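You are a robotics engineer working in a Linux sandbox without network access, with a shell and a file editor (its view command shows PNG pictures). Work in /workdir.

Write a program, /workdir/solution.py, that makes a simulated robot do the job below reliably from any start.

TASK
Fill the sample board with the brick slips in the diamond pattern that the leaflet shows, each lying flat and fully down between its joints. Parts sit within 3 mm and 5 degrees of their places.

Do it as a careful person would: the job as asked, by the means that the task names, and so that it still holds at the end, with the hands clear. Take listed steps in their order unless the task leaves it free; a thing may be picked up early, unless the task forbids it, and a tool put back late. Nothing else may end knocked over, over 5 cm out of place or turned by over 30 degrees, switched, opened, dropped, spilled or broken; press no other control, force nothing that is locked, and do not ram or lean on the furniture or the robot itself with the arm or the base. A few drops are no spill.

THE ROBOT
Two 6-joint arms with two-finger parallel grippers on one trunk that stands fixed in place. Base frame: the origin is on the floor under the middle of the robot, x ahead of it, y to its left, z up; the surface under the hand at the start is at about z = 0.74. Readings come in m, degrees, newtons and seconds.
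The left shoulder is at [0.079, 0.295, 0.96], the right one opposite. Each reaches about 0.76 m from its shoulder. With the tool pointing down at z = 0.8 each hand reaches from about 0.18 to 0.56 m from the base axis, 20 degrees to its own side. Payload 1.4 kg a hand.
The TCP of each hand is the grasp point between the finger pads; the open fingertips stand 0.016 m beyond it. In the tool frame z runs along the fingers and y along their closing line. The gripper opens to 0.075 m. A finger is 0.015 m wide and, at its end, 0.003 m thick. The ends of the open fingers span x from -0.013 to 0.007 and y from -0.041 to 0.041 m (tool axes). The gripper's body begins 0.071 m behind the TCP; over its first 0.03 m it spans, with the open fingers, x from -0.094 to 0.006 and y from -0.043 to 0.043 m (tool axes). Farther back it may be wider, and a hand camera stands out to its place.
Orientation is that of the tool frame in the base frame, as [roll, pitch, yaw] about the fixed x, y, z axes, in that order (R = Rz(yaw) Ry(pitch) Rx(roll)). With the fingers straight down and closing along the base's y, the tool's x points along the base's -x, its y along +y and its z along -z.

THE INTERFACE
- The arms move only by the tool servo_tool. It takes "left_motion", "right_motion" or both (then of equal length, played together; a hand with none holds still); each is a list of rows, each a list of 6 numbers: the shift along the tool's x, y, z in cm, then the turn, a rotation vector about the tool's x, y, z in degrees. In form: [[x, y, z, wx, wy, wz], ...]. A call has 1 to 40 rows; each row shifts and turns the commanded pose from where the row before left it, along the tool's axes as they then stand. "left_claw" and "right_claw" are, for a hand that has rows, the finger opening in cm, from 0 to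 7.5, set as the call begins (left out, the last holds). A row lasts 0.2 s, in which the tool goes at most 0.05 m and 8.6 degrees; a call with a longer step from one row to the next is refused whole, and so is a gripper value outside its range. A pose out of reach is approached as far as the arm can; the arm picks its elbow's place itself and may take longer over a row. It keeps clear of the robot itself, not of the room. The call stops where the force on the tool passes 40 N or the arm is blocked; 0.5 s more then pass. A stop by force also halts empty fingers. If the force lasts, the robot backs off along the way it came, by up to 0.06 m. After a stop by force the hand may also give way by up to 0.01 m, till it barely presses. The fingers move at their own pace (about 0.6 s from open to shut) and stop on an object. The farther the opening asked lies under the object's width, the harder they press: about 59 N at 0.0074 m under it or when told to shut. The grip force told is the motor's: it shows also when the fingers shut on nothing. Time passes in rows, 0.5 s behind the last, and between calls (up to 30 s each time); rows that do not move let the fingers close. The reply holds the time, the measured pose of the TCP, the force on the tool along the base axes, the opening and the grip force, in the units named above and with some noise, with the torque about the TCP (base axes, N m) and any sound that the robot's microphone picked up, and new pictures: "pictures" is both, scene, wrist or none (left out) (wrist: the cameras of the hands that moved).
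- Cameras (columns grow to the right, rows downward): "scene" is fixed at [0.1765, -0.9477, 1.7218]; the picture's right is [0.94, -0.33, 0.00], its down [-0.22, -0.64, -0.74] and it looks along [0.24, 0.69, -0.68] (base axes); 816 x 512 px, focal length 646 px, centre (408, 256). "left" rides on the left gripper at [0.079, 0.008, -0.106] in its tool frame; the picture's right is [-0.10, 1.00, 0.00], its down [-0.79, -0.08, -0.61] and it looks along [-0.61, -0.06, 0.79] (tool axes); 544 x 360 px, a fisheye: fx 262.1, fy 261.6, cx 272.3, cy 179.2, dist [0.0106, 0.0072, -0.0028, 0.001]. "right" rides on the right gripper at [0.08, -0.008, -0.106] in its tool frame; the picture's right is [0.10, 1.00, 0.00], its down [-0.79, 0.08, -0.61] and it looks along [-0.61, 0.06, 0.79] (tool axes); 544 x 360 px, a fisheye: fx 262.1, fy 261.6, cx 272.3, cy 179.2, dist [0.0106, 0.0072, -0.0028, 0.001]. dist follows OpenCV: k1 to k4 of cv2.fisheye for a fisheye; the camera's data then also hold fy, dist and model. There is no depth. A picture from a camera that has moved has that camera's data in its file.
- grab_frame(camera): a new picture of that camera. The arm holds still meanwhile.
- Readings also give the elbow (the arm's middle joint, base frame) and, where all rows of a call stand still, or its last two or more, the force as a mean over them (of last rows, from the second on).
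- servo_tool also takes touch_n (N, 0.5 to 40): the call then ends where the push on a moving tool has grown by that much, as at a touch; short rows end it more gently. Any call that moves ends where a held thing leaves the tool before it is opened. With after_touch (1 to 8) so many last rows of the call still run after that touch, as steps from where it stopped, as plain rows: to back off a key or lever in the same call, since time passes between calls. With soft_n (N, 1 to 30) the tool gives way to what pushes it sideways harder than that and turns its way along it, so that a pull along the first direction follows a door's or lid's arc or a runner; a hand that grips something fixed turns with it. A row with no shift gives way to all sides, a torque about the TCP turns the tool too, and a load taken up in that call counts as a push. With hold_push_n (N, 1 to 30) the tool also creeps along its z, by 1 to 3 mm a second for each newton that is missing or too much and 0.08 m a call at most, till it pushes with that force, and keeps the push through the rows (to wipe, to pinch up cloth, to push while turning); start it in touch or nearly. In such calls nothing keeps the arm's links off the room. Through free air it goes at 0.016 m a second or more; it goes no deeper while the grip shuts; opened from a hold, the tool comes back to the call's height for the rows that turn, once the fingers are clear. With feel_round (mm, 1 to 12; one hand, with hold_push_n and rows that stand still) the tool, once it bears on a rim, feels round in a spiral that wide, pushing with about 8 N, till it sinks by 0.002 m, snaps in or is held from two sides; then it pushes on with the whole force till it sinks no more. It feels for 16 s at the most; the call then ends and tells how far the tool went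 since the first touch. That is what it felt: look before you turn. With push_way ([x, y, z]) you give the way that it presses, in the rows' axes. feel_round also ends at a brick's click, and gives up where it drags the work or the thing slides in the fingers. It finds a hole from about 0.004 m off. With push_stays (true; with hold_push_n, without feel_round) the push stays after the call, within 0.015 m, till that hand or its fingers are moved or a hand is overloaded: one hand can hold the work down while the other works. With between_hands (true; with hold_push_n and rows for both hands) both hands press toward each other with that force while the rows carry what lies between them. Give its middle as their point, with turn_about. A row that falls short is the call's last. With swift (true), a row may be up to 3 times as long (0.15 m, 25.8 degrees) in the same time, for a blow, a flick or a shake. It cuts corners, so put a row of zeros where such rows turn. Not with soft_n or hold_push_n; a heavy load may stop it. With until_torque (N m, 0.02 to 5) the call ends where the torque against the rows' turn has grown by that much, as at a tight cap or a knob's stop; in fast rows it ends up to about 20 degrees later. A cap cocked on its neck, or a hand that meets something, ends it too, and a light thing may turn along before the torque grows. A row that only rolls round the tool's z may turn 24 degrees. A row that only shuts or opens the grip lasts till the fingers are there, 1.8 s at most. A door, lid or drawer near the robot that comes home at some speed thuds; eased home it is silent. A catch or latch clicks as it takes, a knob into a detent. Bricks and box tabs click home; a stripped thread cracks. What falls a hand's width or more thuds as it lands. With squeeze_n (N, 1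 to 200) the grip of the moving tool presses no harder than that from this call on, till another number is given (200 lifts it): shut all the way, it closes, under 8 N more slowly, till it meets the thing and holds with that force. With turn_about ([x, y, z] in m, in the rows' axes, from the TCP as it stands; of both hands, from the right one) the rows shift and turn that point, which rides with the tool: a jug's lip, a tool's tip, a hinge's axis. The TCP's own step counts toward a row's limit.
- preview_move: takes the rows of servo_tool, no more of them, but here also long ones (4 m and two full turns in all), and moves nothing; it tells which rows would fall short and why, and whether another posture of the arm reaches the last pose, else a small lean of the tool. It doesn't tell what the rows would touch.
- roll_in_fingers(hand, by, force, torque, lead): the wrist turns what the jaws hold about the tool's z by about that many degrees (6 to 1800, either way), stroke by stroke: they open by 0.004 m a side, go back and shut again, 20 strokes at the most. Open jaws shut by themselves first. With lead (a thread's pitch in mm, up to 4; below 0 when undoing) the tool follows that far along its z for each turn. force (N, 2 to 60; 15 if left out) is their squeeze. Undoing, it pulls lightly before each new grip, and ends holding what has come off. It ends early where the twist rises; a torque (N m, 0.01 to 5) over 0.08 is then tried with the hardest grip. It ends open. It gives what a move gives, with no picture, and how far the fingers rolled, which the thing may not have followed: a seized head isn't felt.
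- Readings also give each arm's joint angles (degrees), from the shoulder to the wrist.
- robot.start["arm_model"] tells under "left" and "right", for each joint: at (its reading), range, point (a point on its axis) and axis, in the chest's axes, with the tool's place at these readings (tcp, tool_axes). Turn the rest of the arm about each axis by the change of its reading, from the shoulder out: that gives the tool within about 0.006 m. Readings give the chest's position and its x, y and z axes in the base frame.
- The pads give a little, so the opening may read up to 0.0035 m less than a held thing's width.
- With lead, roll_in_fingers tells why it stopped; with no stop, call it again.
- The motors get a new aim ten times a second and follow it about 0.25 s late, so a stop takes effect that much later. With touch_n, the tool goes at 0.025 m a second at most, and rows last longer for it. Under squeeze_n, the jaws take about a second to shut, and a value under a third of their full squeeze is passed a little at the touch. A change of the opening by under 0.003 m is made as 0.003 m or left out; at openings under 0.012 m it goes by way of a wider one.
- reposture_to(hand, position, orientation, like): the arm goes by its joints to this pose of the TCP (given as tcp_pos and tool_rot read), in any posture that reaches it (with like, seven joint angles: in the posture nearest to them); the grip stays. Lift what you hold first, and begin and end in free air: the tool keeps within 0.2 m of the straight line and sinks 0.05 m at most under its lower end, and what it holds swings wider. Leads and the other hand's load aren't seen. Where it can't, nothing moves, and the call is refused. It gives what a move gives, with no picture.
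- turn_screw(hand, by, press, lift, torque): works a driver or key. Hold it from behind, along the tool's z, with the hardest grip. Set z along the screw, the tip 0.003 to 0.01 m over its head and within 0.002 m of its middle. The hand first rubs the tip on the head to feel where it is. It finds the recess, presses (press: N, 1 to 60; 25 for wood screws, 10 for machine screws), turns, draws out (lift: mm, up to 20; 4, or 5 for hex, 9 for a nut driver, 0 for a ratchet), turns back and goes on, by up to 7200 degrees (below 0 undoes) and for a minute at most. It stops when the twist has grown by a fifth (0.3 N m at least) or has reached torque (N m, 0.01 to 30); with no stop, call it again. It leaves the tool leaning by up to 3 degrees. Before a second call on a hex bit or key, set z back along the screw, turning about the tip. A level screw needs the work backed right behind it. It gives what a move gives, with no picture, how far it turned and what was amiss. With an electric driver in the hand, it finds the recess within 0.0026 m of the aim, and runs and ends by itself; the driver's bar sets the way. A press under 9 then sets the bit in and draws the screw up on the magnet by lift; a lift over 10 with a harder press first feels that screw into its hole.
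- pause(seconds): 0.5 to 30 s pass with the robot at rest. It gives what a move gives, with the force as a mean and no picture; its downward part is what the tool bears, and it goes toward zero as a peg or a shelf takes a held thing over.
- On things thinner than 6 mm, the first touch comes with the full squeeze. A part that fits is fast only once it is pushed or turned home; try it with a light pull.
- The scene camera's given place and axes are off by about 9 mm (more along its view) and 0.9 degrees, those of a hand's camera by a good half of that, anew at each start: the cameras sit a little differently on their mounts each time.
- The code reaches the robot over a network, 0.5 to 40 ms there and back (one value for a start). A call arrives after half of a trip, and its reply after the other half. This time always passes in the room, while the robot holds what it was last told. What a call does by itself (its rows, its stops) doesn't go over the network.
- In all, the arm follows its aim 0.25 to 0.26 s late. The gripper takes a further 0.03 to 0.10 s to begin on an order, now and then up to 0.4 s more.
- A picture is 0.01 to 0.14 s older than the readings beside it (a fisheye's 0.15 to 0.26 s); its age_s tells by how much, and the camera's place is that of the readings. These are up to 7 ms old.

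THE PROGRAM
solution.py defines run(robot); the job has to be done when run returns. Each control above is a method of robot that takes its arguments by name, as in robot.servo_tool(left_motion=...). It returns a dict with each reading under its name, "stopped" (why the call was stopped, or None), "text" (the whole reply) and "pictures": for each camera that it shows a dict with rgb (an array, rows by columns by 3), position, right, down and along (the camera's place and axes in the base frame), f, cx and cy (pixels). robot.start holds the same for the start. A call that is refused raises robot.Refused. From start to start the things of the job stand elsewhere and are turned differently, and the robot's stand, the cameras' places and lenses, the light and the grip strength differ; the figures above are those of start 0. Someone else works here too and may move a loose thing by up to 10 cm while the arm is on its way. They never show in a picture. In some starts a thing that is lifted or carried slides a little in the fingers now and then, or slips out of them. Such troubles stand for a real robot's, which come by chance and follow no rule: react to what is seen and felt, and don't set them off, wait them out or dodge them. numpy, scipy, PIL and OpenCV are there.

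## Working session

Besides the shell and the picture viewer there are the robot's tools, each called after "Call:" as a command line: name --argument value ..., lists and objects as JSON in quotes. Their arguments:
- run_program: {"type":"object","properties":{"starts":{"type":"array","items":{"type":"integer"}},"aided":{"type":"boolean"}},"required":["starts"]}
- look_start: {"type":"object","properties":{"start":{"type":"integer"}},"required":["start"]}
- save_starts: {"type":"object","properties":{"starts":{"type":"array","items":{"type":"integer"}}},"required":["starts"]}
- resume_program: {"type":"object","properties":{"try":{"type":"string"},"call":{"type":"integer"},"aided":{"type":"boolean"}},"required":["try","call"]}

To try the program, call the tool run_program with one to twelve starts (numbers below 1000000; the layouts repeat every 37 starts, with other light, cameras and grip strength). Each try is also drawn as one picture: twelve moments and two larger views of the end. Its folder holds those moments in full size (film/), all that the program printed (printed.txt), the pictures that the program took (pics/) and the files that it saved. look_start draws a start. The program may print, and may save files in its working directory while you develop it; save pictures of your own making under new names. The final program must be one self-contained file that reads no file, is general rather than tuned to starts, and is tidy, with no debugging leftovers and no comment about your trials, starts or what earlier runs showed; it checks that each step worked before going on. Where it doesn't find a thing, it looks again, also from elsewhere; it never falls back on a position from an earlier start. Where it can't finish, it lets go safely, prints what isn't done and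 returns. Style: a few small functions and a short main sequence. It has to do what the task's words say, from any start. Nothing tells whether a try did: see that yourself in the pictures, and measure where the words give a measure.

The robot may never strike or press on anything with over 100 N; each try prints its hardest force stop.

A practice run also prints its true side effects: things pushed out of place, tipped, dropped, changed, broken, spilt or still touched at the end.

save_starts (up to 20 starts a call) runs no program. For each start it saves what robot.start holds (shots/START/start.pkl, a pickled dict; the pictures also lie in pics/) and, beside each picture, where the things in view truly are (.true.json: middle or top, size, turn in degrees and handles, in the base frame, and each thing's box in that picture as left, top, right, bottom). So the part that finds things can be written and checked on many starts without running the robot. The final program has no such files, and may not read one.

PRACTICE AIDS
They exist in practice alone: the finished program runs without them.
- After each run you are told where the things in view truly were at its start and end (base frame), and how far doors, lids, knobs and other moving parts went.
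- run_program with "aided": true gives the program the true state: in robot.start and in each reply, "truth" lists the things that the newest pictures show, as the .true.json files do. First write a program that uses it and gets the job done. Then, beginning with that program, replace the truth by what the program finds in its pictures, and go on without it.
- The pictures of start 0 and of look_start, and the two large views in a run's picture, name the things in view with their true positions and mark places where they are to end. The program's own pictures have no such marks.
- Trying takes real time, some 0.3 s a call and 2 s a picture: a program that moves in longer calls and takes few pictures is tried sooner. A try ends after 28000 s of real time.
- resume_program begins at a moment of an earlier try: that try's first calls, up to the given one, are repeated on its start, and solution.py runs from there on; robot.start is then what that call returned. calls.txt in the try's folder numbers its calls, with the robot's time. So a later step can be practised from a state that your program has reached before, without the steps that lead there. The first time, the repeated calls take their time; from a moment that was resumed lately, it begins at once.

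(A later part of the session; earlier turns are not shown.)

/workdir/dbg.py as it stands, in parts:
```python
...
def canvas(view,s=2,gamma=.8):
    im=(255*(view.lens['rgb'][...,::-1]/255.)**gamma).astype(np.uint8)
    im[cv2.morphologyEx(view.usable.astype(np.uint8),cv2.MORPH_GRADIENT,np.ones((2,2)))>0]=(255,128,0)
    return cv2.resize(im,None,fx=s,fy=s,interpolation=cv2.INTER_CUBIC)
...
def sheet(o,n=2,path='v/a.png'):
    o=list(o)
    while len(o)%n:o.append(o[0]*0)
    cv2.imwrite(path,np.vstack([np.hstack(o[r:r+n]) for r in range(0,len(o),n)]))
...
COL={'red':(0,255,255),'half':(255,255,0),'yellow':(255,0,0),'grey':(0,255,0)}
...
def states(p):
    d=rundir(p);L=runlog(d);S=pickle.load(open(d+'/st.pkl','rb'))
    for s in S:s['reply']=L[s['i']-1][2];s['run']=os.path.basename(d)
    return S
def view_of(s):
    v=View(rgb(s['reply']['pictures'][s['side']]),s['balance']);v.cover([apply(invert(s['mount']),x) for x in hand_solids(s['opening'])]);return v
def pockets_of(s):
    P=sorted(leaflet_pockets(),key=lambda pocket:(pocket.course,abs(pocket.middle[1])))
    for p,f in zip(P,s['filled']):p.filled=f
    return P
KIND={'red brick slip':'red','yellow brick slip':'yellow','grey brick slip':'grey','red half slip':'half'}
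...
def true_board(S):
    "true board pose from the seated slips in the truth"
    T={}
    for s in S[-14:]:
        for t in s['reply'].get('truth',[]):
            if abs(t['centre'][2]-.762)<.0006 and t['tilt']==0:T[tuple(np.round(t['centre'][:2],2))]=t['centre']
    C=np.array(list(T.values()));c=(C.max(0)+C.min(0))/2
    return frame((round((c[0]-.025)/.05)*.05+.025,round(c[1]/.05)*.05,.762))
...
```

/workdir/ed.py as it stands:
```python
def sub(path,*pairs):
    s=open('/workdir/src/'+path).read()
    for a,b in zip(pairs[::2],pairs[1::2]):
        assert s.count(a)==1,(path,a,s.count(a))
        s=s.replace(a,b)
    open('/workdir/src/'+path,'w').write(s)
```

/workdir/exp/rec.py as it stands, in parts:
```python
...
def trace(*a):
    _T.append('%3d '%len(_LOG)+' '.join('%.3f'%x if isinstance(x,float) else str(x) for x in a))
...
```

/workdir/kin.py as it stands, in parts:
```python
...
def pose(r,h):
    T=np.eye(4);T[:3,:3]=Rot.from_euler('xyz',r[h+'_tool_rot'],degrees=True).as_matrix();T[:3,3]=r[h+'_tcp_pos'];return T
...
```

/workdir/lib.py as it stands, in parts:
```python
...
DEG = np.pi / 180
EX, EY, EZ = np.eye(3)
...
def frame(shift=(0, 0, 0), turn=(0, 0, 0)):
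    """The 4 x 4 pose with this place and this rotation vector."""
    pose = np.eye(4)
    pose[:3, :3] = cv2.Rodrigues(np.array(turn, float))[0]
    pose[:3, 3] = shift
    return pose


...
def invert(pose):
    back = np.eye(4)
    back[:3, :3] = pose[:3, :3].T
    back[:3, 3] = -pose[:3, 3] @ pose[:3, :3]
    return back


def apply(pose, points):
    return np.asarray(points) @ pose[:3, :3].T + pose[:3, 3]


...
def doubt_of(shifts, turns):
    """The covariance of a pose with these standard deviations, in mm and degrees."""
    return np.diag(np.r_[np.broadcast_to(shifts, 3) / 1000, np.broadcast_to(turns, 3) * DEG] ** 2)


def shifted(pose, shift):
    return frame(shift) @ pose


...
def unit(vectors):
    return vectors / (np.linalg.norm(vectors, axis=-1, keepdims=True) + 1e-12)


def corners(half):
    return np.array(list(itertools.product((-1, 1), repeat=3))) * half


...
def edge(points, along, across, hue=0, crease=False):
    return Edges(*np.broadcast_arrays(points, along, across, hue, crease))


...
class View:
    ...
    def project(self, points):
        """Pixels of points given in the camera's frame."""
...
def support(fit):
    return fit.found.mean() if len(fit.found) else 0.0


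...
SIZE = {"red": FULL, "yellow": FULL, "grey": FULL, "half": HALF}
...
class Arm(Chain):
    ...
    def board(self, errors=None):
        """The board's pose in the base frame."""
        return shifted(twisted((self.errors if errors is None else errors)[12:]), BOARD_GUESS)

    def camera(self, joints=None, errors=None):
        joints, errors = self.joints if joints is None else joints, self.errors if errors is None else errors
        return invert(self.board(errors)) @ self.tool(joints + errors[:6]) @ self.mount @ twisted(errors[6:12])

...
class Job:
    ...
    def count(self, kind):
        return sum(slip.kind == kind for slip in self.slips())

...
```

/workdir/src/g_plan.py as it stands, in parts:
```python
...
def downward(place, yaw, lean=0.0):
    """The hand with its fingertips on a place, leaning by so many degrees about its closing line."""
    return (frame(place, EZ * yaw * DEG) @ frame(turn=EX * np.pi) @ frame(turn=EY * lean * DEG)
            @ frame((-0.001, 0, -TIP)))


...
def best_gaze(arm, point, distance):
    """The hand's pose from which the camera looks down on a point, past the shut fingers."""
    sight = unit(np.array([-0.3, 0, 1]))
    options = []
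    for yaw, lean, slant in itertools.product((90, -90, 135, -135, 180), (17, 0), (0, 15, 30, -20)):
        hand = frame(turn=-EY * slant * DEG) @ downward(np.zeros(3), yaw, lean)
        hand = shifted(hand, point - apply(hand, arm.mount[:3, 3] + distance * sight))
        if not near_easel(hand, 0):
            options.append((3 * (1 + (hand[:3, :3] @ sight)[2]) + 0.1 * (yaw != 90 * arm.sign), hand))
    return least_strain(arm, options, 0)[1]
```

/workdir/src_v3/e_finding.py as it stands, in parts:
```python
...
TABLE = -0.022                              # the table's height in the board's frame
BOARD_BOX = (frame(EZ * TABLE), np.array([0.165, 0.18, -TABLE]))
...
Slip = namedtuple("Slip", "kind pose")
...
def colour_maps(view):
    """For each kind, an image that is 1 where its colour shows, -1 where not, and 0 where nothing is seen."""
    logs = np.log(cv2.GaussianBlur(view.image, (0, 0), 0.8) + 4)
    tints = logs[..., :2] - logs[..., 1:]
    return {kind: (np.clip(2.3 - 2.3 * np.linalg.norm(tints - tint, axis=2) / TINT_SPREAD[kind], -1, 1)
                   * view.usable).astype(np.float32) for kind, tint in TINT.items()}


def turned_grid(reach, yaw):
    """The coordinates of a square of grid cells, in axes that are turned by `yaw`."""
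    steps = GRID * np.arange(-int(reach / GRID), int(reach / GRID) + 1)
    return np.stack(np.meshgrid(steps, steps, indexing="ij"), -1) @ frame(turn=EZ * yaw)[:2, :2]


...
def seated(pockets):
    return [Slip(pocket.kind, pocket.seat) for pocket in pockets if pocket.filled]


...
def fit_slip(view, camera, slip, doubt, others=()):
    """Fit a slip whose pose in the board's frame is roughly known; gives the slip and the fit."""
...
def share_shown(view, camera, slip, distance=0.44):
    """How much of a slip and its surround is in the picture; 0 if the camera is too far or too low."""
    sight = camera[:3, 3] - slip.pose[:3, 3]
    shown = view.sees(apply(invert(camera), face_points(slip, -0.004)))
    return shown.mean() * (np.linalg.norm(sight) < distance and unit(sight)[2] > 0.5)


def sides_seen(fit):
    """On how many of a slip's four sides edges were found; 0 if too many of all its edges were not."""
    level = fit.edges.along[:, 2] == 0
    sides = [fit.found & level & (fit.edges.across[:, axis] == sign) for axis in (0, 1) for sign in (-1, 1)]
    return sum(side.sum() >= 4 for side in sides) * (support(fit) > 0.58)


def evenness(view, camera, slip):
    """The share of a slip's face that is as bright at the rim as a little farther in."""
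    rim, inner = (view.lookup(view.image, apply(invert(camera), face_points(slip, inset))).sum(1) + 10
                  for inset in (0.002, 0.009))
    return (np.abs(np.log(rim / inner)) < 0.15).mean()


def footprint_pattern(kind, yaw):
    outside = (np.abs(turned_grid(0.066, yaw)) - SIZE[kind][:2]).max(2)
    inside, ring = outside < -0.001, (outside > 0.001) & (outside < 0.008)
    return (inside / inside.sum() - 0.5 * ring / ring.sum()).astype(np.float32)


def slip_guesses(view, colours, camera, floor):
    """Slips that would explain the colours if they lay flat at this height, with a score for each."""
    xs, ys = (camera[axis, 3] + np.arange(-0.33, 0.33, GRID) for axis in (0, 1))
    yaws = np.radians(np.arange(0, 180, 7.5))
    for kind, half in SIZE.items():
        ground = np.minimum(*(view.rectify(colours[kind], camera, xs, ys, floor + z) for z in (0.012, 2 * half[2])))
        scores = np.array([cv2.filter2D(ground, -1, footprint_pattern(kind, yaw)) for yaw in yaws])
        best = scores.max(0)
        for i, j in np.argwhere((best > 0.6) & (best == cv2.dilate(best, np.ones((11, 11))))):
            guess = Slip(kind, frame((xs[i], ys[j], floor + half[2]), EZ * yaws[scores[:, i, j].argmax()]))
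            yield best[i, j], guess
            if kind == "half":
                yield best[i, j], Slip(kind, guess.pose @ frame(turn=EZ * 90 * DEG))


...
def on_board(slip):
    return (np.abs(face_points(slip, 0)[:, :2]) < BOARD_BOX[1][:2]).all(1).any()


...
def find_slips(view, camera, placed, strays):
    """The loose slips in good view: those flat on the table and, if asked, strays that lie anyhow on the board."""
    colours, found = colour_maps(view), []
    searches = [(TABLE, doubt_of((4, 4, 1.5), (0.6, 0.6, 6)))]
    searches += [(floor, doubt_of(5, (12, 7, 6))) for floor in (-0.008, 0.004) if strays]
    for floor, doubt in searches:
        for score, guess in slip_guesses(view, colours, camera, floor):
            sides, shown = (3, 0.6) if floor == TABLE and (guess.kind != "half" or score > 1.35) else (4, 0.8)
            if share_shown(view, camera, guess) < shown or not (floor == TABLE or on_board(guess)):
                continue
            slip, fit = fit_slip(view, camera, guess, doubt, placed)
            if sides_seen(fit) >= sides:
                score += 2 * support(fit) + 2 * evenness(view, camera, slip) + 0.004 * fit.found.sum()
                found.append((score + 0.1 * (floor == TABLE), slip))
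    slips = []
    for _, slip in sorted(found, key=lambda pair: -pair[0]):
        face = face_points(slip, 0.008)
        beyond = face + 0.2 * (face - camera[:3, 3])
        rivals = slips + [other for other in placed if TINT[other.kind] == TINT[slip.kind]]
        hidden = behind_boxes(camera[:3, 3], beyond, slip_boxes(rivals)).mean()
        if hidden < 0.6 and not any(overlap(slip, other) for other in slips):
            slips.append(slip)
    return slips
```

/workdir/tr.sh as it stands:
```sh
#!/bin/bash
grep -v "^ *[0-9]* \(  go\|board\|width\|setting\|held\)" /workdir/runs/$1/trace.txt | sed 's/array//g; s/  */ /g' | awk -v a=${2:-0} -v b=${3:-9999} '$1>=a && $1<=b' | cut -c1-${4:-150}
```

```bash
cd /workdir && cat dbg.py ed.py an39.py; ls runs | tail -30; ./tr.sh 028_start39 205 260 200
```

```text
import pickle,cv2,numpy as np
from lib import *
np.set_printoptions(precision=2,suppress=True,linewidth=170)
def load(i): return pickle.load(open(f'/workdir/shots/{i}/start.pkl','rb'))
def canvas(view,s=2,gamma=.8):
    im=(255*(view.lens['rgb'][...,::-1]/255.)**gamma).astype(np.uint8)
    im[cv2.morphologyEx(view.usable.astype(np.uint8),cv2.MORPH_GRADIENT,np.ones((2,2)))>0]=(255,128,0)
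    return cv2.resize(im,None,fx=s,fy=s,interpolation=cv2.INTER_CUBIC)
def dots(im,view,fit,s=2,col=(0,255,0)):
    for u,ok in zip((view.project(apply(fit.pose,fit.edges.points))+.5)*s-.5,fit.found):
        cv2.circle(im,(int(round(u[0])),int(round(u[1]))),1,col if ok else(255,0,255),-1)
    return im
def sheet(o,n=2,path='v/a.png'):
    o=list(o)
    while len(o)%n:o.append(o[0]*0)
    cv2.imwrite(path,np.vstack([np.hstack(o[r:r+n]) for r in range(0,len(o),n)]))
def m6(T):
    t=twist(T);return np.r_[t[:3]*1e3,t[3:]/DEG]
COL={'red':(0,255,255),'half':(255,255,0),'yellow':(255,0,0),'grey':(0,255,0)}
def boxes(im,view,camera,slips,s=2):
    for sl in slips:
        P=corners(SIZE[sl.kind])[[1,3,7,5,1]];P=np.vstack([np.linspace(a,b,6) for a,b in zip(P,P[1:])])
        u=(view.project(apply(invert(camera)@sl.pose,P))+.5)*s-.5
        cv2.polylines(im,[np.rint(u*8).astype(np.int32)],False,COL[sl.kind],1,cv2.LINE_AA,3)
    return im
import glob,json,os
def runlog(path):
    if not os.path.isdir(path):path=sorted(glob.glob('runs/'+path))[-1]
    L=pickle.load(open(path+'/log.pkl','rb'));F={c:sorted(glob.glob(f'{path}/pics/*_{c}.png'),key=lambda f:int(os.path.basename(f).split('_')[0])) for c in('left','right','scene')}
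    for n,k,r in L:
        for c,p in (r.get('pictures') or {}).items():p['file']=F[c].pop(0)
    return L
def rgb(p):
    p=dict(p);p['rgb']=cv2.imread(p['file'])[...,::-1].copy();return p
def pics(L,idx,s=1.5,n=2):
    o=[]
    for i in idx:
        for p in L[i-1][2]['pictures'].values():
            im=cv2.resize(cv2.imread(p['file']),None,fx=s,fy=s,interpolation=cv2.INTER_CUBIC);cv2.putText(im,str(i),(5,25),0,.8,(0,255,255),2);o.append(im)
    sheet(o,n)
import lib
lib.trace=lambda *a:None
class _R:
    def __init__(s,st):s.start=st
def full(r):
    r=dict(r);r['pictures']={c:rgb(p) for c,p in r['pictures'].items()};return r
def replay(path):
    L=runlog(path);R=_R(full(L[0][2]));A={s:Arm(R,s) for s in('left','right')};PK=leaflet_pockets();seen=set()
    for i,(n,k,r) in enumerate(L[1:],2):
        for c in (r.get('pictures') or {}):
            if c=='scene':continue
            a=A[c];a.note(full(r))
            if c not in seen:
                a.fit_fingers(View(a.reply['pictures'][c]));v=a.view()
                F=max([fit_board(v,g,doubt_of(6,2.5),PK,[]) for g in board_guesses(v,a.camera(),PK)[:3]],key=lambda f:f.found.sum());a.learn(F);seen.add(c);a.first=True
            else:
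                v=a.view();F=fit_board(v,invert(a.camera()),a.board_doubt(),PK,[]);a.first=False
                if support(F)>.65 and len(F.found)>80:a.learn(F)
            yield i,a,v
lib.m6=m6
def rundir(p):return sorted(glob.glob('/workdir/runs/'+p))[-1]
class Replay:
    class Refused(Exception):pass
    def __init__(s,L):s.L=L;s.i=0;s.start=full(L[0][2])
    def __getattr__(s,n):
        def f(**k):
            s.i+=1;return full(s.L[s.i][2])
        return f
def states(p):
    d=rundir(p);L=runlog(d);S=pickle.load(open(d+'/st.pkl','rb'))
    for s in S:s['reply']=L[s['i']-1][2];s['run']=os.path.basename(d)
    return S
def view_of(s):
    v=View(rgb(s['reply']['pictures'][s['side']]),s['balance']);v.cover([apply(invert(s['mount']),x) for x in hand_solids(s['opening'])]);return v
def pockets_of(s):
    P=sorted(leaflet_pockets(),key=lambda pocket:(pocket.course,abs(pocket.middle[1])))
    for p,f in zip(P,s['filled']):p.filled=f
    return P
KIND={'red brick slip':'red','yellow brick slip':'yellow','grey brick slip':'grey','red half slip':'half'}
def truth(s):
    "true slips in view, in the board frame as the arm had it"
    return [Slip(KIND[t['name']],invert(s['board'])@frame(t['centre'],EZ*t['yaw']*DEG)) for t in s['reply'].get('truth',[]) if t['name'] in KIND]
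def true_board(S):
    "true board pose from the seated slips in the truth"
    T={}
    for s in S[-14:]:
        for t in s['reply'].get('truth',[]):
            if abs(t['centre'][2]-.762)<.0006 and t['tilt']==0:T[tuple(np.round(t['centre'][:2],2))]=t['centre']
    C=np.array(list(T.values()));c=(C.max(0)+C.min(0))/2
    return frame((round((c[0]-.025)/.05)*.05+.025,round(c[1]/.05)*.05,.762))
def truth_near(s,B,kind,p):
    T=[(t,apply(invert(B),t['centre'])) for t in s['reply'].get('truth',[]) if KIND.get(t['name'])==kind]
    return min(T,key=lambda a:np.linalg.norm(a[1]-p)) if T else (None,None)
def heading(pose):return np.arctan2(pose[1,0],pose[0,0])
def sub(path,*pairs):
    s=open('/workdir/src/'+path).read()
    for a,b in zip(pairs[::2],pairs[1::2]):
        assert s.count(a)==1,(path,a,s.count(a))
        s=s.replace(a,b)
    open('/workdir/src/'+path,'w').write(s)
from dbg import *
import sys
for run in sys.argv[1:]:
    S=states(run);B=true_board(S);seen={}
    for s in S:
        for t in s['reply'].get('truth',[]):
            if t['name'] in KIND and not s['held']:
                c=apply(invert(B),t['centre'])*1e3
                if (t['tilt']>3 or (abs(c[2]+12)>1.5 and abs(c[2])>1.5)):
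                    key=(KIND[t['name']],*np.round(c/8).astype(int),t['tilt']//5)
                    e=seen.setdefault(key,[c.round(),t['yaw'],t['tilt'],[],[]]);e[3].append(s['i'])
                    if any(k==key[0] and np.linalg.norm(p[:2,3]*1e3-c[:2])<12 and abs(np.degrees(np.arccos(abs(p[2,2])))-min(t['tilt'],180-t['tilt']))<8 for k,p in s['loose']):e[4].append(s['i'])
    for k,e in seen.items():print(run[4:],k[0],*e[:3],'views',e[3][0],e[3][-1],len(e[3]),'known',e[4][:1])
013_start11
013_start7
014_start44
014_start47
015_start47
016_start47
017_start47
018_start44
018_start47
018_start56
019_start44
020_start37
020_start46
020_start54
020_start81
021_start54
022_start54
023_start54
024_start41
024_start45
024_start54
024_start81
025_start81
026_start56
026_start81
027_start81
028_start38
028_start39
028_start49
028_start50
210 OFFSET [ 5.1 0. 0. ] 0.000
211 DROP [ 71.8 -186.6 54.6]
215 GONE
221 scan 10 [('grey', -35, -267, -14, 0, 0, 97), ('grey', -140, -271, -12, 0, 0, 108)]
223 scan 10 [('red', -148, -400, -12, 0, 1, 62), ('grey', -35, -266, -13, 0, 0, 97), ('grey', 45, -276, -13, 0, 0, 87), ('grey', -141, -272, -13, 0, 0, 107)]
225 scan 10 [('grey', 50, -274, -12, 0, 0, 88), ('grey', -32, -265, -14, 0, 0, 98)]
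227 scan 10 [('half', 82, -387, -12, 0, 0, 106), ('red', -145, -401, -12, 0, 0, 63), ('grey', -51, -434, -12, 0, 0, 83), ('grey', 47, -274, -14, 0, 0, 88)]
227 CHOSE half 1 -0.463 ('Carry', False, 'right', ([ 81.5, -386.7, -11.6, 0.2, 0.1, 106.4]))
229 scan 10 [('half', 80, -387, -13, 0, 0, 105), ('grey', -53, -435, -14, 0, 0, 82)]
229 CHOSE half 1 -0.461 ('Carry', False, 'right', ([ 80.4, -386.8, -13.4, -0.4, 0.4, 105.3]))
244 off [ 0.4 -0.1 12. -0. -0.3 -0.1]
245 DOWN 0.031 0 [ 0. 0.3 0. ]
248 CHECK half 1 -0.137 4 0.839 True 1.047 4.053
248 CHOSE half 1 -0.280 ('Carry', False, 'left', ([140.2, 399.4, -12.8, 0.1, -0.3, 120.9]))
251 WIDE 0.365 115 [ 5.2 -13.6 27.4 -0.3 0.7 0.3]
251 scan 9 [('half', 139, 397, -13, 0, 0, 120), ('half', 40, 375, -13, 0, 0, 107)]
251 CHOSE half 1 -0.578 ('Carry', False, 'left', ([139.1, 397.3, -12.6, -0.3, 0.2, 120. ]))
257 STOPPED stopped in row 8 (left hand): the held thing left the tool; the commanded pose is now the measured one []
258 GONE
```

```bash
cd /workdir && ./tr.sh 028_start49 212 262 220; echo; ./tr.sh 028_start50 262 300 220
```

```text
213 GONE
221 scan 10 []
223 scan 11 [('red', -120, -414, -13, 0, 0, 85), ('grey', 58, -275, -13, 0, 0, 92), ('grey', -28, -279, -14, 0, 0, 93), ('grey', -39, -407, -14, 0, 0, 92), ('half', 86, -199, -1, 3, 1, 90)]
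223 CHOSE half 1 -3.288 ('Carry', False, 'right', ([ 85.9, -199.3, -1.2, 2.9, 0.8, 89.9]))
225 scan 11 [('grey', -29, -278, -13, 0, 0, 93)]
225 ASIDE
227 scan 11 [('grey', 57, -274, -13, 0, 0, 92), ('grey', -29, -278, -13, 0, 0, 93), ('half', 85, -194, 4, 17, -16, 88)]
227 CHOSE half 1 -3.286 ('Carry', False, 'right', ([ 84.9, -193.8, 4.1, 17.2, -16.4, 88.2]))
238 MISSED [ 1.9 0.9 35.3 0.3 27.8 0.7]
239 DROP [ 61.5 -137.5 54.5]
244 GONE
251 CHECK half 1 -0.137 4 1.000 True 0.667 1.320
251 scan 10 [('grey', -29, -278, -12, 0, 0, 93), ('grey', 57, -276, -14, 0, 0, 92), ('half', 179, -399, -12, 0, 0, 53)]
251 CHOSE half 1 0.002 ('Carry', False, 'left', ([102.6, 410.4, -13.7, 0.1, -0.4, 65.9]))
254 scan 10 [('half', 105, 409, -12, 0, 0, 65), ('half', 185, 374, -14, 0, -1, 174)]
254 CHOSE half 1 -0.213 ('Carry', False, 'left', ([104.6, 409.3, -12.3, 0.3, -0.3, 64.7]))

264 GONE
270 scan 9 [('yellow', -42, 412, -11, 0, 0, 90), ('grey', -28, 263, -13, 0, 0, 97), ('grey', 134, 281, -12, 0, 0, 84)]
272 scan 10 [('half', 177, 374, -12, 0, 0, 86), ('yellow', -42, 415, -12, 0, 0, 90), ('grey', -30, 263, -13, 0, 0, 97), ('grey', 133, 282, -12, 0, 0, 84), ('half', 63, 205, 9, -1, -5, 90), ('red', -123, 417, -12, 0, 0, 7
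272 CHOSE half 1 -0.242 ('Carry', False, 'left', ([ 63. , 204.9, 9.4, -0.9, -5.3, 89.5]))
274 scan 10 [('grey', -29, 262, -14, -1, 0, 96)]
274 ASIDE
276 scan 10 [('grey', -29, 262, -14, 0, 0, 97), ('half', 63, 201, 1, -6, 3, 89), ('grey', 135, 283, -15, 0, 0, 85)]
276 CHOSE half 1 -3.243 ('Carry', False, 'left', ([ 63.4, 200.8, 1.4, -5.9, 2.9, 89.2]))
285 DROP [ 62.8 159.4 57.4]
289 GONE
295 CHECK half 1 0.138 4 0.962 False 0.601 0.181
295 scan 9 [('yellow', -42, 413, -11, 0, 0, 90), ('grey', -29, 263, -13, 0, 0, 97), ('grey', 134, 281, -12, 0, 0, 84)]
295 CHOSE grey 2 0.088 ('Carry', False, 'right', ([ -44.2, -426.9, -14.3, -0.7, 0.3, 77.8]))
298 scan 9 [('grey', -42, -425, -13, 0, 0, 78)]
298 CHOSE grey 2 -0.215 ('Carry', False, 'right', ([ -42.5, -424.6, -12.8, -0.2, 0.1, 78. ]))
```

```bash
cd /workdir && cp -r src src_v4 && cat > /tmp/e1.py <<'EOF'
import sys; sys.path.insert(0,'/workdir')
from ed import sub
sub('g_plan.py',
'''    for yaw, lean, slant in itertools.product((90, -90, 135, -135, 180), (17, 0), (0, 15, 30, -20)):
        hand = frame(turn=-EY * slant * DEG) @ downward(np.zeros(3), yaw, lean)
''','''    for yaw, slant in itertools.product((90, -90, 135, -135, 180), (0, 15, 30, -20)):
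        hand = frame(turn=-EY * slant * DEG) @ downward(np.zeros(3), yaw)
''',
'''options.append((3 * (1 + (hand[:3, :3] @ sight)[2]) + 0.1 * (yaw != 90 * arm.sign), hand))''',
'''options.append((abs(slant) / 40 + 0.1 * (yaw != 90 * arm.sign), hand))''',
'''    sight = unit(np.array([-0.3, 0, 1]))
    options = []
''','''    sight, options = unit(np.array([-0.3, 0, 1])), []
''')
sub('e_finding.py',
'''def footprint_pattern(kind, yaw):
    outside = (np.abs(turned_grid(0.066, yaw)) - SIZE[kind][:2]).max(2)
''','''def footprint_pattern(half, yaw):
    outside = (np.abs(turned_grid(0.066, yaw)) - half[:2]).max(2)
''',
'''def slip_guesses(view, colours, camera, floor):
    """Slips that would explain the colours if they lay flat at this height, with a score for each."""
''','''def slip_guesses(view, colours, camera, floor, stance=np.eye(4)):
    """Slips that would explain the colours if they rested at this height, with a score for each."""
''',
'''    for kind, half in SIZE.items():
        ground''','''    for kind in SIZE:
        half = np.abs(stance[:3, :3]) @ SIZE[kind]
        ground''',
'footprint_pattern(kind, yaw)) for','footprint_pattern(half, yaw)) for',
'''            guess = Slip(kind, frame((xs[i], ys[j], floor + half[2]), EZ * yaws[scores[:, i, j].argmax()]))
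            yield best[i, j], guess
            if kind == "half":
                yield best[i, j], Slip(kind, guess.pose @ frame(turn=EZ * 90 * DEG))
''','''            pose = frame((xs[i], ys[j], floor + half[2]), EZ * yaws[scores[:, i, j].argmax()]) @ stance
            for turn in (0, 90) if kind == "half" else (0,):
                yield best[i, j], Slip(kind, pose @ frame(turn=EZ * turn * DEG))


def stray_guesses(view, colours, camera):
    """Guesses at slips that have fallen and lie askew on the board, lean on its rim or stand on edge."""
    for floor in (-0.008, 0.004):
        for score, guess in slip_guesses(view, colours, camera, floor):
            middle = guess.pose[:3, 3]
            outward = unit(middle - np.clip(middle, -BOARD_BOX[1], BOARD_BOX[1]))
            if on_board(guess):
                yield score, guess
            if on_board(guess) and outward.any() and floor < 0:
                leaning = frame(middle, np.cross(EZ, outward) * 42 * DEG) @ shifted(guess.pose, -middle)
                yield score, Slip(guess.kind, leaning)
    for floor in (TABLE, -0.004):
        for score, guess in slip_guesses(view, colours, camera, floor, frame(turn=EX * 90 * DEG)):
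            faces_away = apply(invert(guess.pose), camera[:3, 3])[2] < 0
            if on_board(guess) or floor == TABLE:
                yield score, Slip(guess.kind, guess.pose @ frame(turn=EY * np.pi * faces_away))
''',
'''    """The loose slips in good view: those flat on the table and, if asked, strays that lie anyhow on the board."""
    colours, found = colour_maps(view), []
    searches = [(TABLE, doubt_of((4, 4, 1.5), (0.6, 0.6, 6)))]
    searches += [(floor, doubt_of(5, (12, 7, 6))) for floor in (-0.008, 0.004) if strays]
    for floor, doubt in searches:
        for score, guess in slip_guesses(view, colours, camera, floor):
            sides, shown = (3, 0.6) if floor == TABLE and (guess.kind != "half" or score > 1.35) else (4, 0.8)
            if share_shown(view, camera, guess) < shown or not (floor == TABLE or on_board(guess)):
                continue
            slip, fit = fit_slip(view, camera, guess, doubt, placed)
            if sides_seen(fit) >= sides:
                score += 2 * support(fit) + 2 * evenness(view, camera, slip) + 0.004 * fit.found.sum()
                found.append((score + 0.1 * (floor == TABLE), slip))
''','''    """The loose slips in good view: those flat on the table and, if asked, strays."""
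    colours, found = colour_maps(view), []
    searches = [(True, slip_guesses(view, colours, camera, TABLE), doubt_of((4, 4, 1.5), (0.6, 0.6, 6))),
                (False, stray_guesses(view, colours, camera) if strays else (), doubt_of(5, (12, 7, 6)))]
    for flat, guesses, doubt in searches:
        for score, guess in guesses:
            sides, shown = (3, 0.6) if flat and (guess.kind != "half" or score > 1.35) else (4, 0.8)
            if share_shown(view, camera, guess) < shown:
                continue
            slip, fit = fit_slip(view, camera, guess, doubt, placed)
            if sides_seen(fit) >= sides:
                score += 2 * support(fit) + 2 * evenness(view, camera, slip) + 0.004 * fit.found.sum()
                found.append((score + 0.1 * flat, slip))
                trace("cand", slip.kind, flat, score, support(fit), evenness(view, camera, slip), fit.found.sum(), slip.pose[:3, 3] * 1000, np.degrees(np.arccos(min(1, abs(slip.pose[2, 2])))))
''')
EOF
python /tmp/e1.py && ./build.sh && cat > ev6.py <<'EOF'
"ev6.py RUN [from to] : find_slips with strays on logged scans against the truth"
from dbg import *
import sys,time
run=sys.argv[1];a,b=(int(sys.argv[2]),int(sys.argv[3])) if len(sys.argv)>3 else (0,9999)
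V=len(sys.argv)>4
if V:lib.trace=lambda *a:print('     ',*['%.2f'%x if isinstance(x,float) else x for x in a]) if a[0]=='cand' and (not a[2] or 1) else None
S=states(run);B=true_board(S);n=0;t0=time.time();nf=0
for s in S:
    if s['who']!='scan' or not a<=s['i']<=b:continue
    v=view_of(s);P=pockets_of(s);F=find_slips(v,s['cam'],seated(P),True);n+=1
    T=[(KIND[t['name']],apply(invert(B),t['centre']),min(t['tilt'],180-t['tilt'])) for t in s['reply'].get('truth',[]) if t['name'] in KIND]
    used=set()
    for f in F:
        tilt=np.degrees(np.arccos(min(1,abs(f.pose[2,2]))));c=[(np.linalg.norm((t[1]-f.pose[:3,3])[:2]),j) for j,t in enumerate(T) if t[0]==f.kind];d,j=min(c,default=(9,-1))
        ok=d<.02 and abs(T[j][2]-tilt)<9;nf+=1
        if ok:used.add(j)
        if not ok or tilt>25:print(run[4:],s['i'],'ok ' if ok else 'BAD',f.kind,(f.pose[:3,3]*1e3).round(),round(tilt),'| true',*([(T[j][1]*1e3).round(),T[j][2]] if j>=0 else []))
    for j,t in enumerate(T):
        if t[2]>25 and j not in used and share_shown(v,s['cam'],Slip(t[0],frame(t[1])))>.8:print(run[4:],s['i'],'MISS',t[0],(t[1]*1e3).round(),t[2],'cam',(s['cam'][:3,3]*1e3).round())
print(run,n,'scans',nf,'found',round((time.time()-t0)/n,2),'s each')
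EOF
export OMP_NUM_THREADS=1; (python ev6.py 028_start39 > /tmp/o1 2>&1 &  python ev6.py 028_start49 > /tmp/o2 2>&1; python ev6.py 028_start50 >> /tmp/o2 2>&1; wait); cat /tmp/o1 /tmp/o2 | cut -c1-130
```

```text
start39 223 MISS half [  85. -213.    0.] 90 cam [ 113. -227.  267.]
start39 225 ok  half [  89. -214.    5.] 89 | true [  85. -213.    0.] 90
start39 227 ok  half [  87. -215.    4.] 89 | true [  85. -213.    0.] 90
start39 345 MISS half [ 60. 214.   0.] 90 cam [ 60. 172. 270.]
start39 347 MISS half [ 60. 214.   0.] 90 cam [ 61. 214. 251.]
start39 349 MISS half [ 60. 214.   0.] 90 cam [ 63. 246. 298.]
start39 425 MISS half [  85. -213.    0.] 90 cam [ -18. -381.  114.]
start39 466 ok  half [ 60. 215.  -0.] 89 | true [ 60. 214.   0.] 90
start39 469 BAD grey [ -1. 110.   6.] 5 | true [ -2. 110.   6.] 15
start39 503 ok  half [  83. -214.   -1.] 90 | true [  85. -213.    0.] 90
start39 528 ok  half [  80. -214.    5.] 87 | true [  85. -213.    0.] 90
start39 532 ok  half [  81. -210.    6.] 87 | true [  85. -213.    0.] 90
start39 534 ok  half [  85. -213.    2.] 90 | true [  85. -213.    0.] 90
start39 538 ok  half [  87. -211.    1.] 89 | true [  85. -213.    0.] 90
start39 540 ok  half [  86. -214.    2.] 90 | true [  85. -213.    0.] 90
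start39 547 ok  half [ 60. 214.   1.] 90 | true [ 60. 214.   0.] 90
start39 553 ok  half [ 61. 214.  -0.] 90 | true [ 60. 214.   0.] 90
start39 559 ok  half [ 63. 215.   2.] 88 | true [ 60. 214.   0.] 90
start39 565 ok  half [ 60. 214.   1.] 90 | true [ 60. 214.   0.] 90
start39 571 ok  half [ 61. 214.  -1.] 90 | true [ 60. 214.   0.] 90
start39 577 ok  half [ 60. 214.  -1.] 90 | true [ 60. 214.   0.] 90
start39 584 ok  half [  85. -213.    0.] 90 | true [  85. -213.    0.] 90
start39 588 ok  half [  81. -210.    5.] 86 | true [  85. -213.    0.] 90
start39 590 ok  half [  86. -213.    2.] 90 | true [  85. -213.    0.] 90
start39 594 ok  half [  86. -213.    1.] 89 | true [  85. -213.    0.] 90
start39 596 ok  half [  88. -215.    2.] 90 | true [  85. -213.    0.] 90
start39 644 ok  half [  79. -217.    0.] 89 | true [  85. -213.    0.] 90
start39 651 ok  half [  81. -216.   -0.] 89 | true [  85. -213.    0.] 90
start39 693 BAD red [-122.  110.    8.] 5 | true [-122.  110.    6.] 15
start39 693 ok  half [ 60. 214.   0.] 89 | true [ 60. 214.   0.] 90
start39 701 ok  half [ 60. 215.   0.] 89 | true [ 60. 214.   0.] 90
start39 714 ok  half [ 56. 215.   5.] 88 | true [ 60. 214.   0.] 90
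start39 720 ok  half [ 60. 214.  -0.] 90 | true [ 60. 214.   0.] 90
start39 726 ok  half [ 63. 215.   2.] 88 | true [ 60. 214.   0.] 90
start39 733 ok  half [  85. -213.    1.] 90 | true [  85. -213.    0.] 90
start39 737 ok  half [  83. -211.    4.] 89 | true [  85. -213.    0.] 90
start39 739 ok  half [  85. -213.    3.] 90 | true [  85. -213.    0.] 90
start39 743 ok  half [  86. -213.    1.] 88 | true [  85. -213.    0.] 90
start39 745 ok  half [  88. -215.    3.] 90 | true [  85. -213.    0.] 90
start39 751 ok  half [  85. -213.    0.] 90 | true [  85. -213.    0.] 90
start39 755 ok  half [  81. -210.    5.] 86 | true [  85. -213.    0.] 90
start39 757 ok  half [  85. -213.    2.] 90 | true [  85. -213.    0.] 90
start39 761 ok  half [  86. -212.    1.] 89 | true [  85. -213.    0.] 90
start39 763 ok  half [  86. -214.    2.] 90 | true [  85. -213.    0.] 90
start39 770 ok  half [ 55. 215.   6.] 88 | true [ 60. 214.   0.] 90
start39 776 ok  half [ 60. 214.   0.] 90 | true [ 60. 214.   0.] 90
start39 782 ok  half [ 60. 214.  -1.] 90 | true [ 60. 214.   0.] 90
start39 801 ok  half [  85. -213.    0.] 90 | true [  85. -213.    0.] 90
start39 805 ok  half [  81. -209.    6.] 86 | true [  85. -213.    0.] 90
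start39 807 ok  half [  85. -213.    2.] 90 | true [  85. -213.    0.] 90
start39 811 ok  half [  85. -213.    1.] 89 | true [  85. -213.    0.] 90
start39 813 ok  half [  86. -214.    3.] 90 | true [  85. -213.    0.] 90
start39 820 ok  half [ 55. 216.   6.] 88 | true [ 60. 214.   0.] 90
start39 826 ok  half [ 60. 214.   0.] 90 | true [ 60. 214.   0.] 90
start39 832 ok  half [ 60. 214.  -1.] 90 | true [ 60. 214.   0.] 90
start39 838 ok  half [ 55. 216.   6.] 88 | true [ 60. 214.   0.] 90
start39 844 ok  half [ 60. 214.   1.] 90 | true [ 60. 214.   0.] 90
start39 850 ok  half [ 60. 214.  -0.] 90 | true [ 60. 214.   0.] 90
start39 857 ok  half [  80. -214.    6.] 87 | true [  85. -213.    0.] 90
start39 861 ok  half [  81. -209.    6.] 86 | true [  85. -213.    0.] 90
start39 863 ok  half [  85. -214.    3.] 90 | true [  85. -213.    0.] 90
start39 867 ok  half [  86. -212.    1.] 89 | true [  85. -213.    0.] 90
start39 869 ok  half [  86. -214.    3.] 90 | true [  85. -213.    0.] 90
028_start39 167 scans 224 found 3.01 s each
start49 130 BAD half [121. 186.   7.] 88 | true [187. 375. -12.] 0
start49 223 ok  half [  86. -199.   -2.] 48 | true [  84. -197.    1.] 48
start49 225 ok  half [  85. -200.    3.] 42 | true [  84. -197.    1.] 48
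start49 227 ok  half [  85. -197.    0.] 48 | true [  84. -197.    1.] 48
start49 558 BAD half [-118.  400.    9.] 87 | true [-61. 138.   0.] 0
028_start49 52 scans 143 found 2.99 s each
start50 12 BAD half [ 190. -381.    5.] 84 | true [ 212. -377.  -12.] 0
start50 270 ok  half [ 63. 202.  -2.] 40 | true [ 63. 202.   0.] 40
start50 272 ok  half [ 63. 203.  -0.] 39 | true [ 63. 202.   0.] 40
start50 274 ok  half [ 63. 203.   1.] 40 | true [ 63. 202.   0.] 40
start50 276 ok  half [ 63. 202.  -0.] 40 | true [ 63. 202.   0.] 40
028_start50 45 scans 122 found 2.92 s each
```

```bash
cd /workdir && python ev6.py 028_start49 130 130 v | cut -c1-120; python ev6.py 028_start49 558 558 v| cut -c1-120; python ev6.py 028_start50 12 12 v| cut -c1-120; python ev6.py 028_start39 225 227 v| grep half | cut -c1-120; cat > an40.py <<'EOF'
from dbg import *
import sys
o=[]
for a in sys.argv[1:]:
    run,i=a.split(':');s=[s for s in states(run) if s['i']==int(i)][0];v=view_of(s);F=find_slips(v,s['cam'],seated(pockets_of(s)),True)
    im=canvas(v,1.5)
    for f in F:
        c=(view_of(s).project(apply(invert(s['cam'])@f.pose,corners(SIZE[f.kind])))+.5)*1.5-.5
        for p,q in itertools.combinations(range(8),2):
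            if bin(p^q).count('1')==1:cv2.line(im,tuple(np.rint(c[p]).astype(int).tolist()),tuple(np.rint(c[q]).astype(int).tolist()),COL[f.kind],1,cv2.LINE_AA)
    o.append(im)
sheet(o,2)
EOF
python an40.py 028_start49:130 028_start49:558 028_start50:12 028_start39:345
```

```text
      cand half False 4.71 0.73 0.89 52 [121.35 186.26   7.2 ] 87.62
start49 130 BAD half [121. 186.   7.] 88 | true [187. 375. -12.] 0
028_start49 1 scans 1 found 3.55 s each
      cand yellow True 5.74 0.99 1.00 84 [-117.42  278.88  -12.8 ] 0.25
      cand half False 4.58 0.83 0.87 43 [-118.43  400.19    8.55] 86.75
start49 558 BAD half [-118.  400.    9.] 87 | true [-61. 138.   0.] 0
028_start49 1 scans 2 found 2.8 s each
      cand red True 5.72 1.00 1.00 74 [-134.47 -390.13  -11.49] 0.18
      cand grey True 4.45 0.78 0.87 49 [-162.81 -249.47  -11.78] 0.01
      cand grey True 5.27 0.90 0.93 65 [ -45.36 -426.47  -12.76] 0.04
      cand grey True 4.51 0.62 0.87 59 [ -39.5  -260.7   -13.57] 0.25
      cand grey True 5.02 0.77 0.89 86 [  51.27 -278.2   -14.31] 0.49
      cand half True 5.45 0.89 0.98 70 [  57.55 -423.16  -12.39] 0.16
      cand half False 4.33 0.72 0.80 51 [  48.42 -423.1     5.03] 69.97
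      cand half False 4.13 0.70 0.76 50 [ 189.99 -381.41    4.85] 84.39
start50 12 BAD half [ 190. -381.    5.] 84 | true [ 212. -377.  -12.] 0
028_start50 1 scans 7 found 2.77 s each
      cand half False 4.47 0.94 0.60 63 [  88.72 -213.67    5.16] 89.33
start39 225 ok  half [  89. -214.    5.] 89 | true [  85. -213.    0.] 90
      cand half True 5.72 1.00 1.00 60 [  81.54 -386.71  -11.6 ] 0.17
      cand half False 3.85 0.91 0.56 49 [  87.24 -214.99    4.16] 88.61
start39 227 ok  half [  87. -215.    4.] 89 | true [  85. -213.    0.] 90
```

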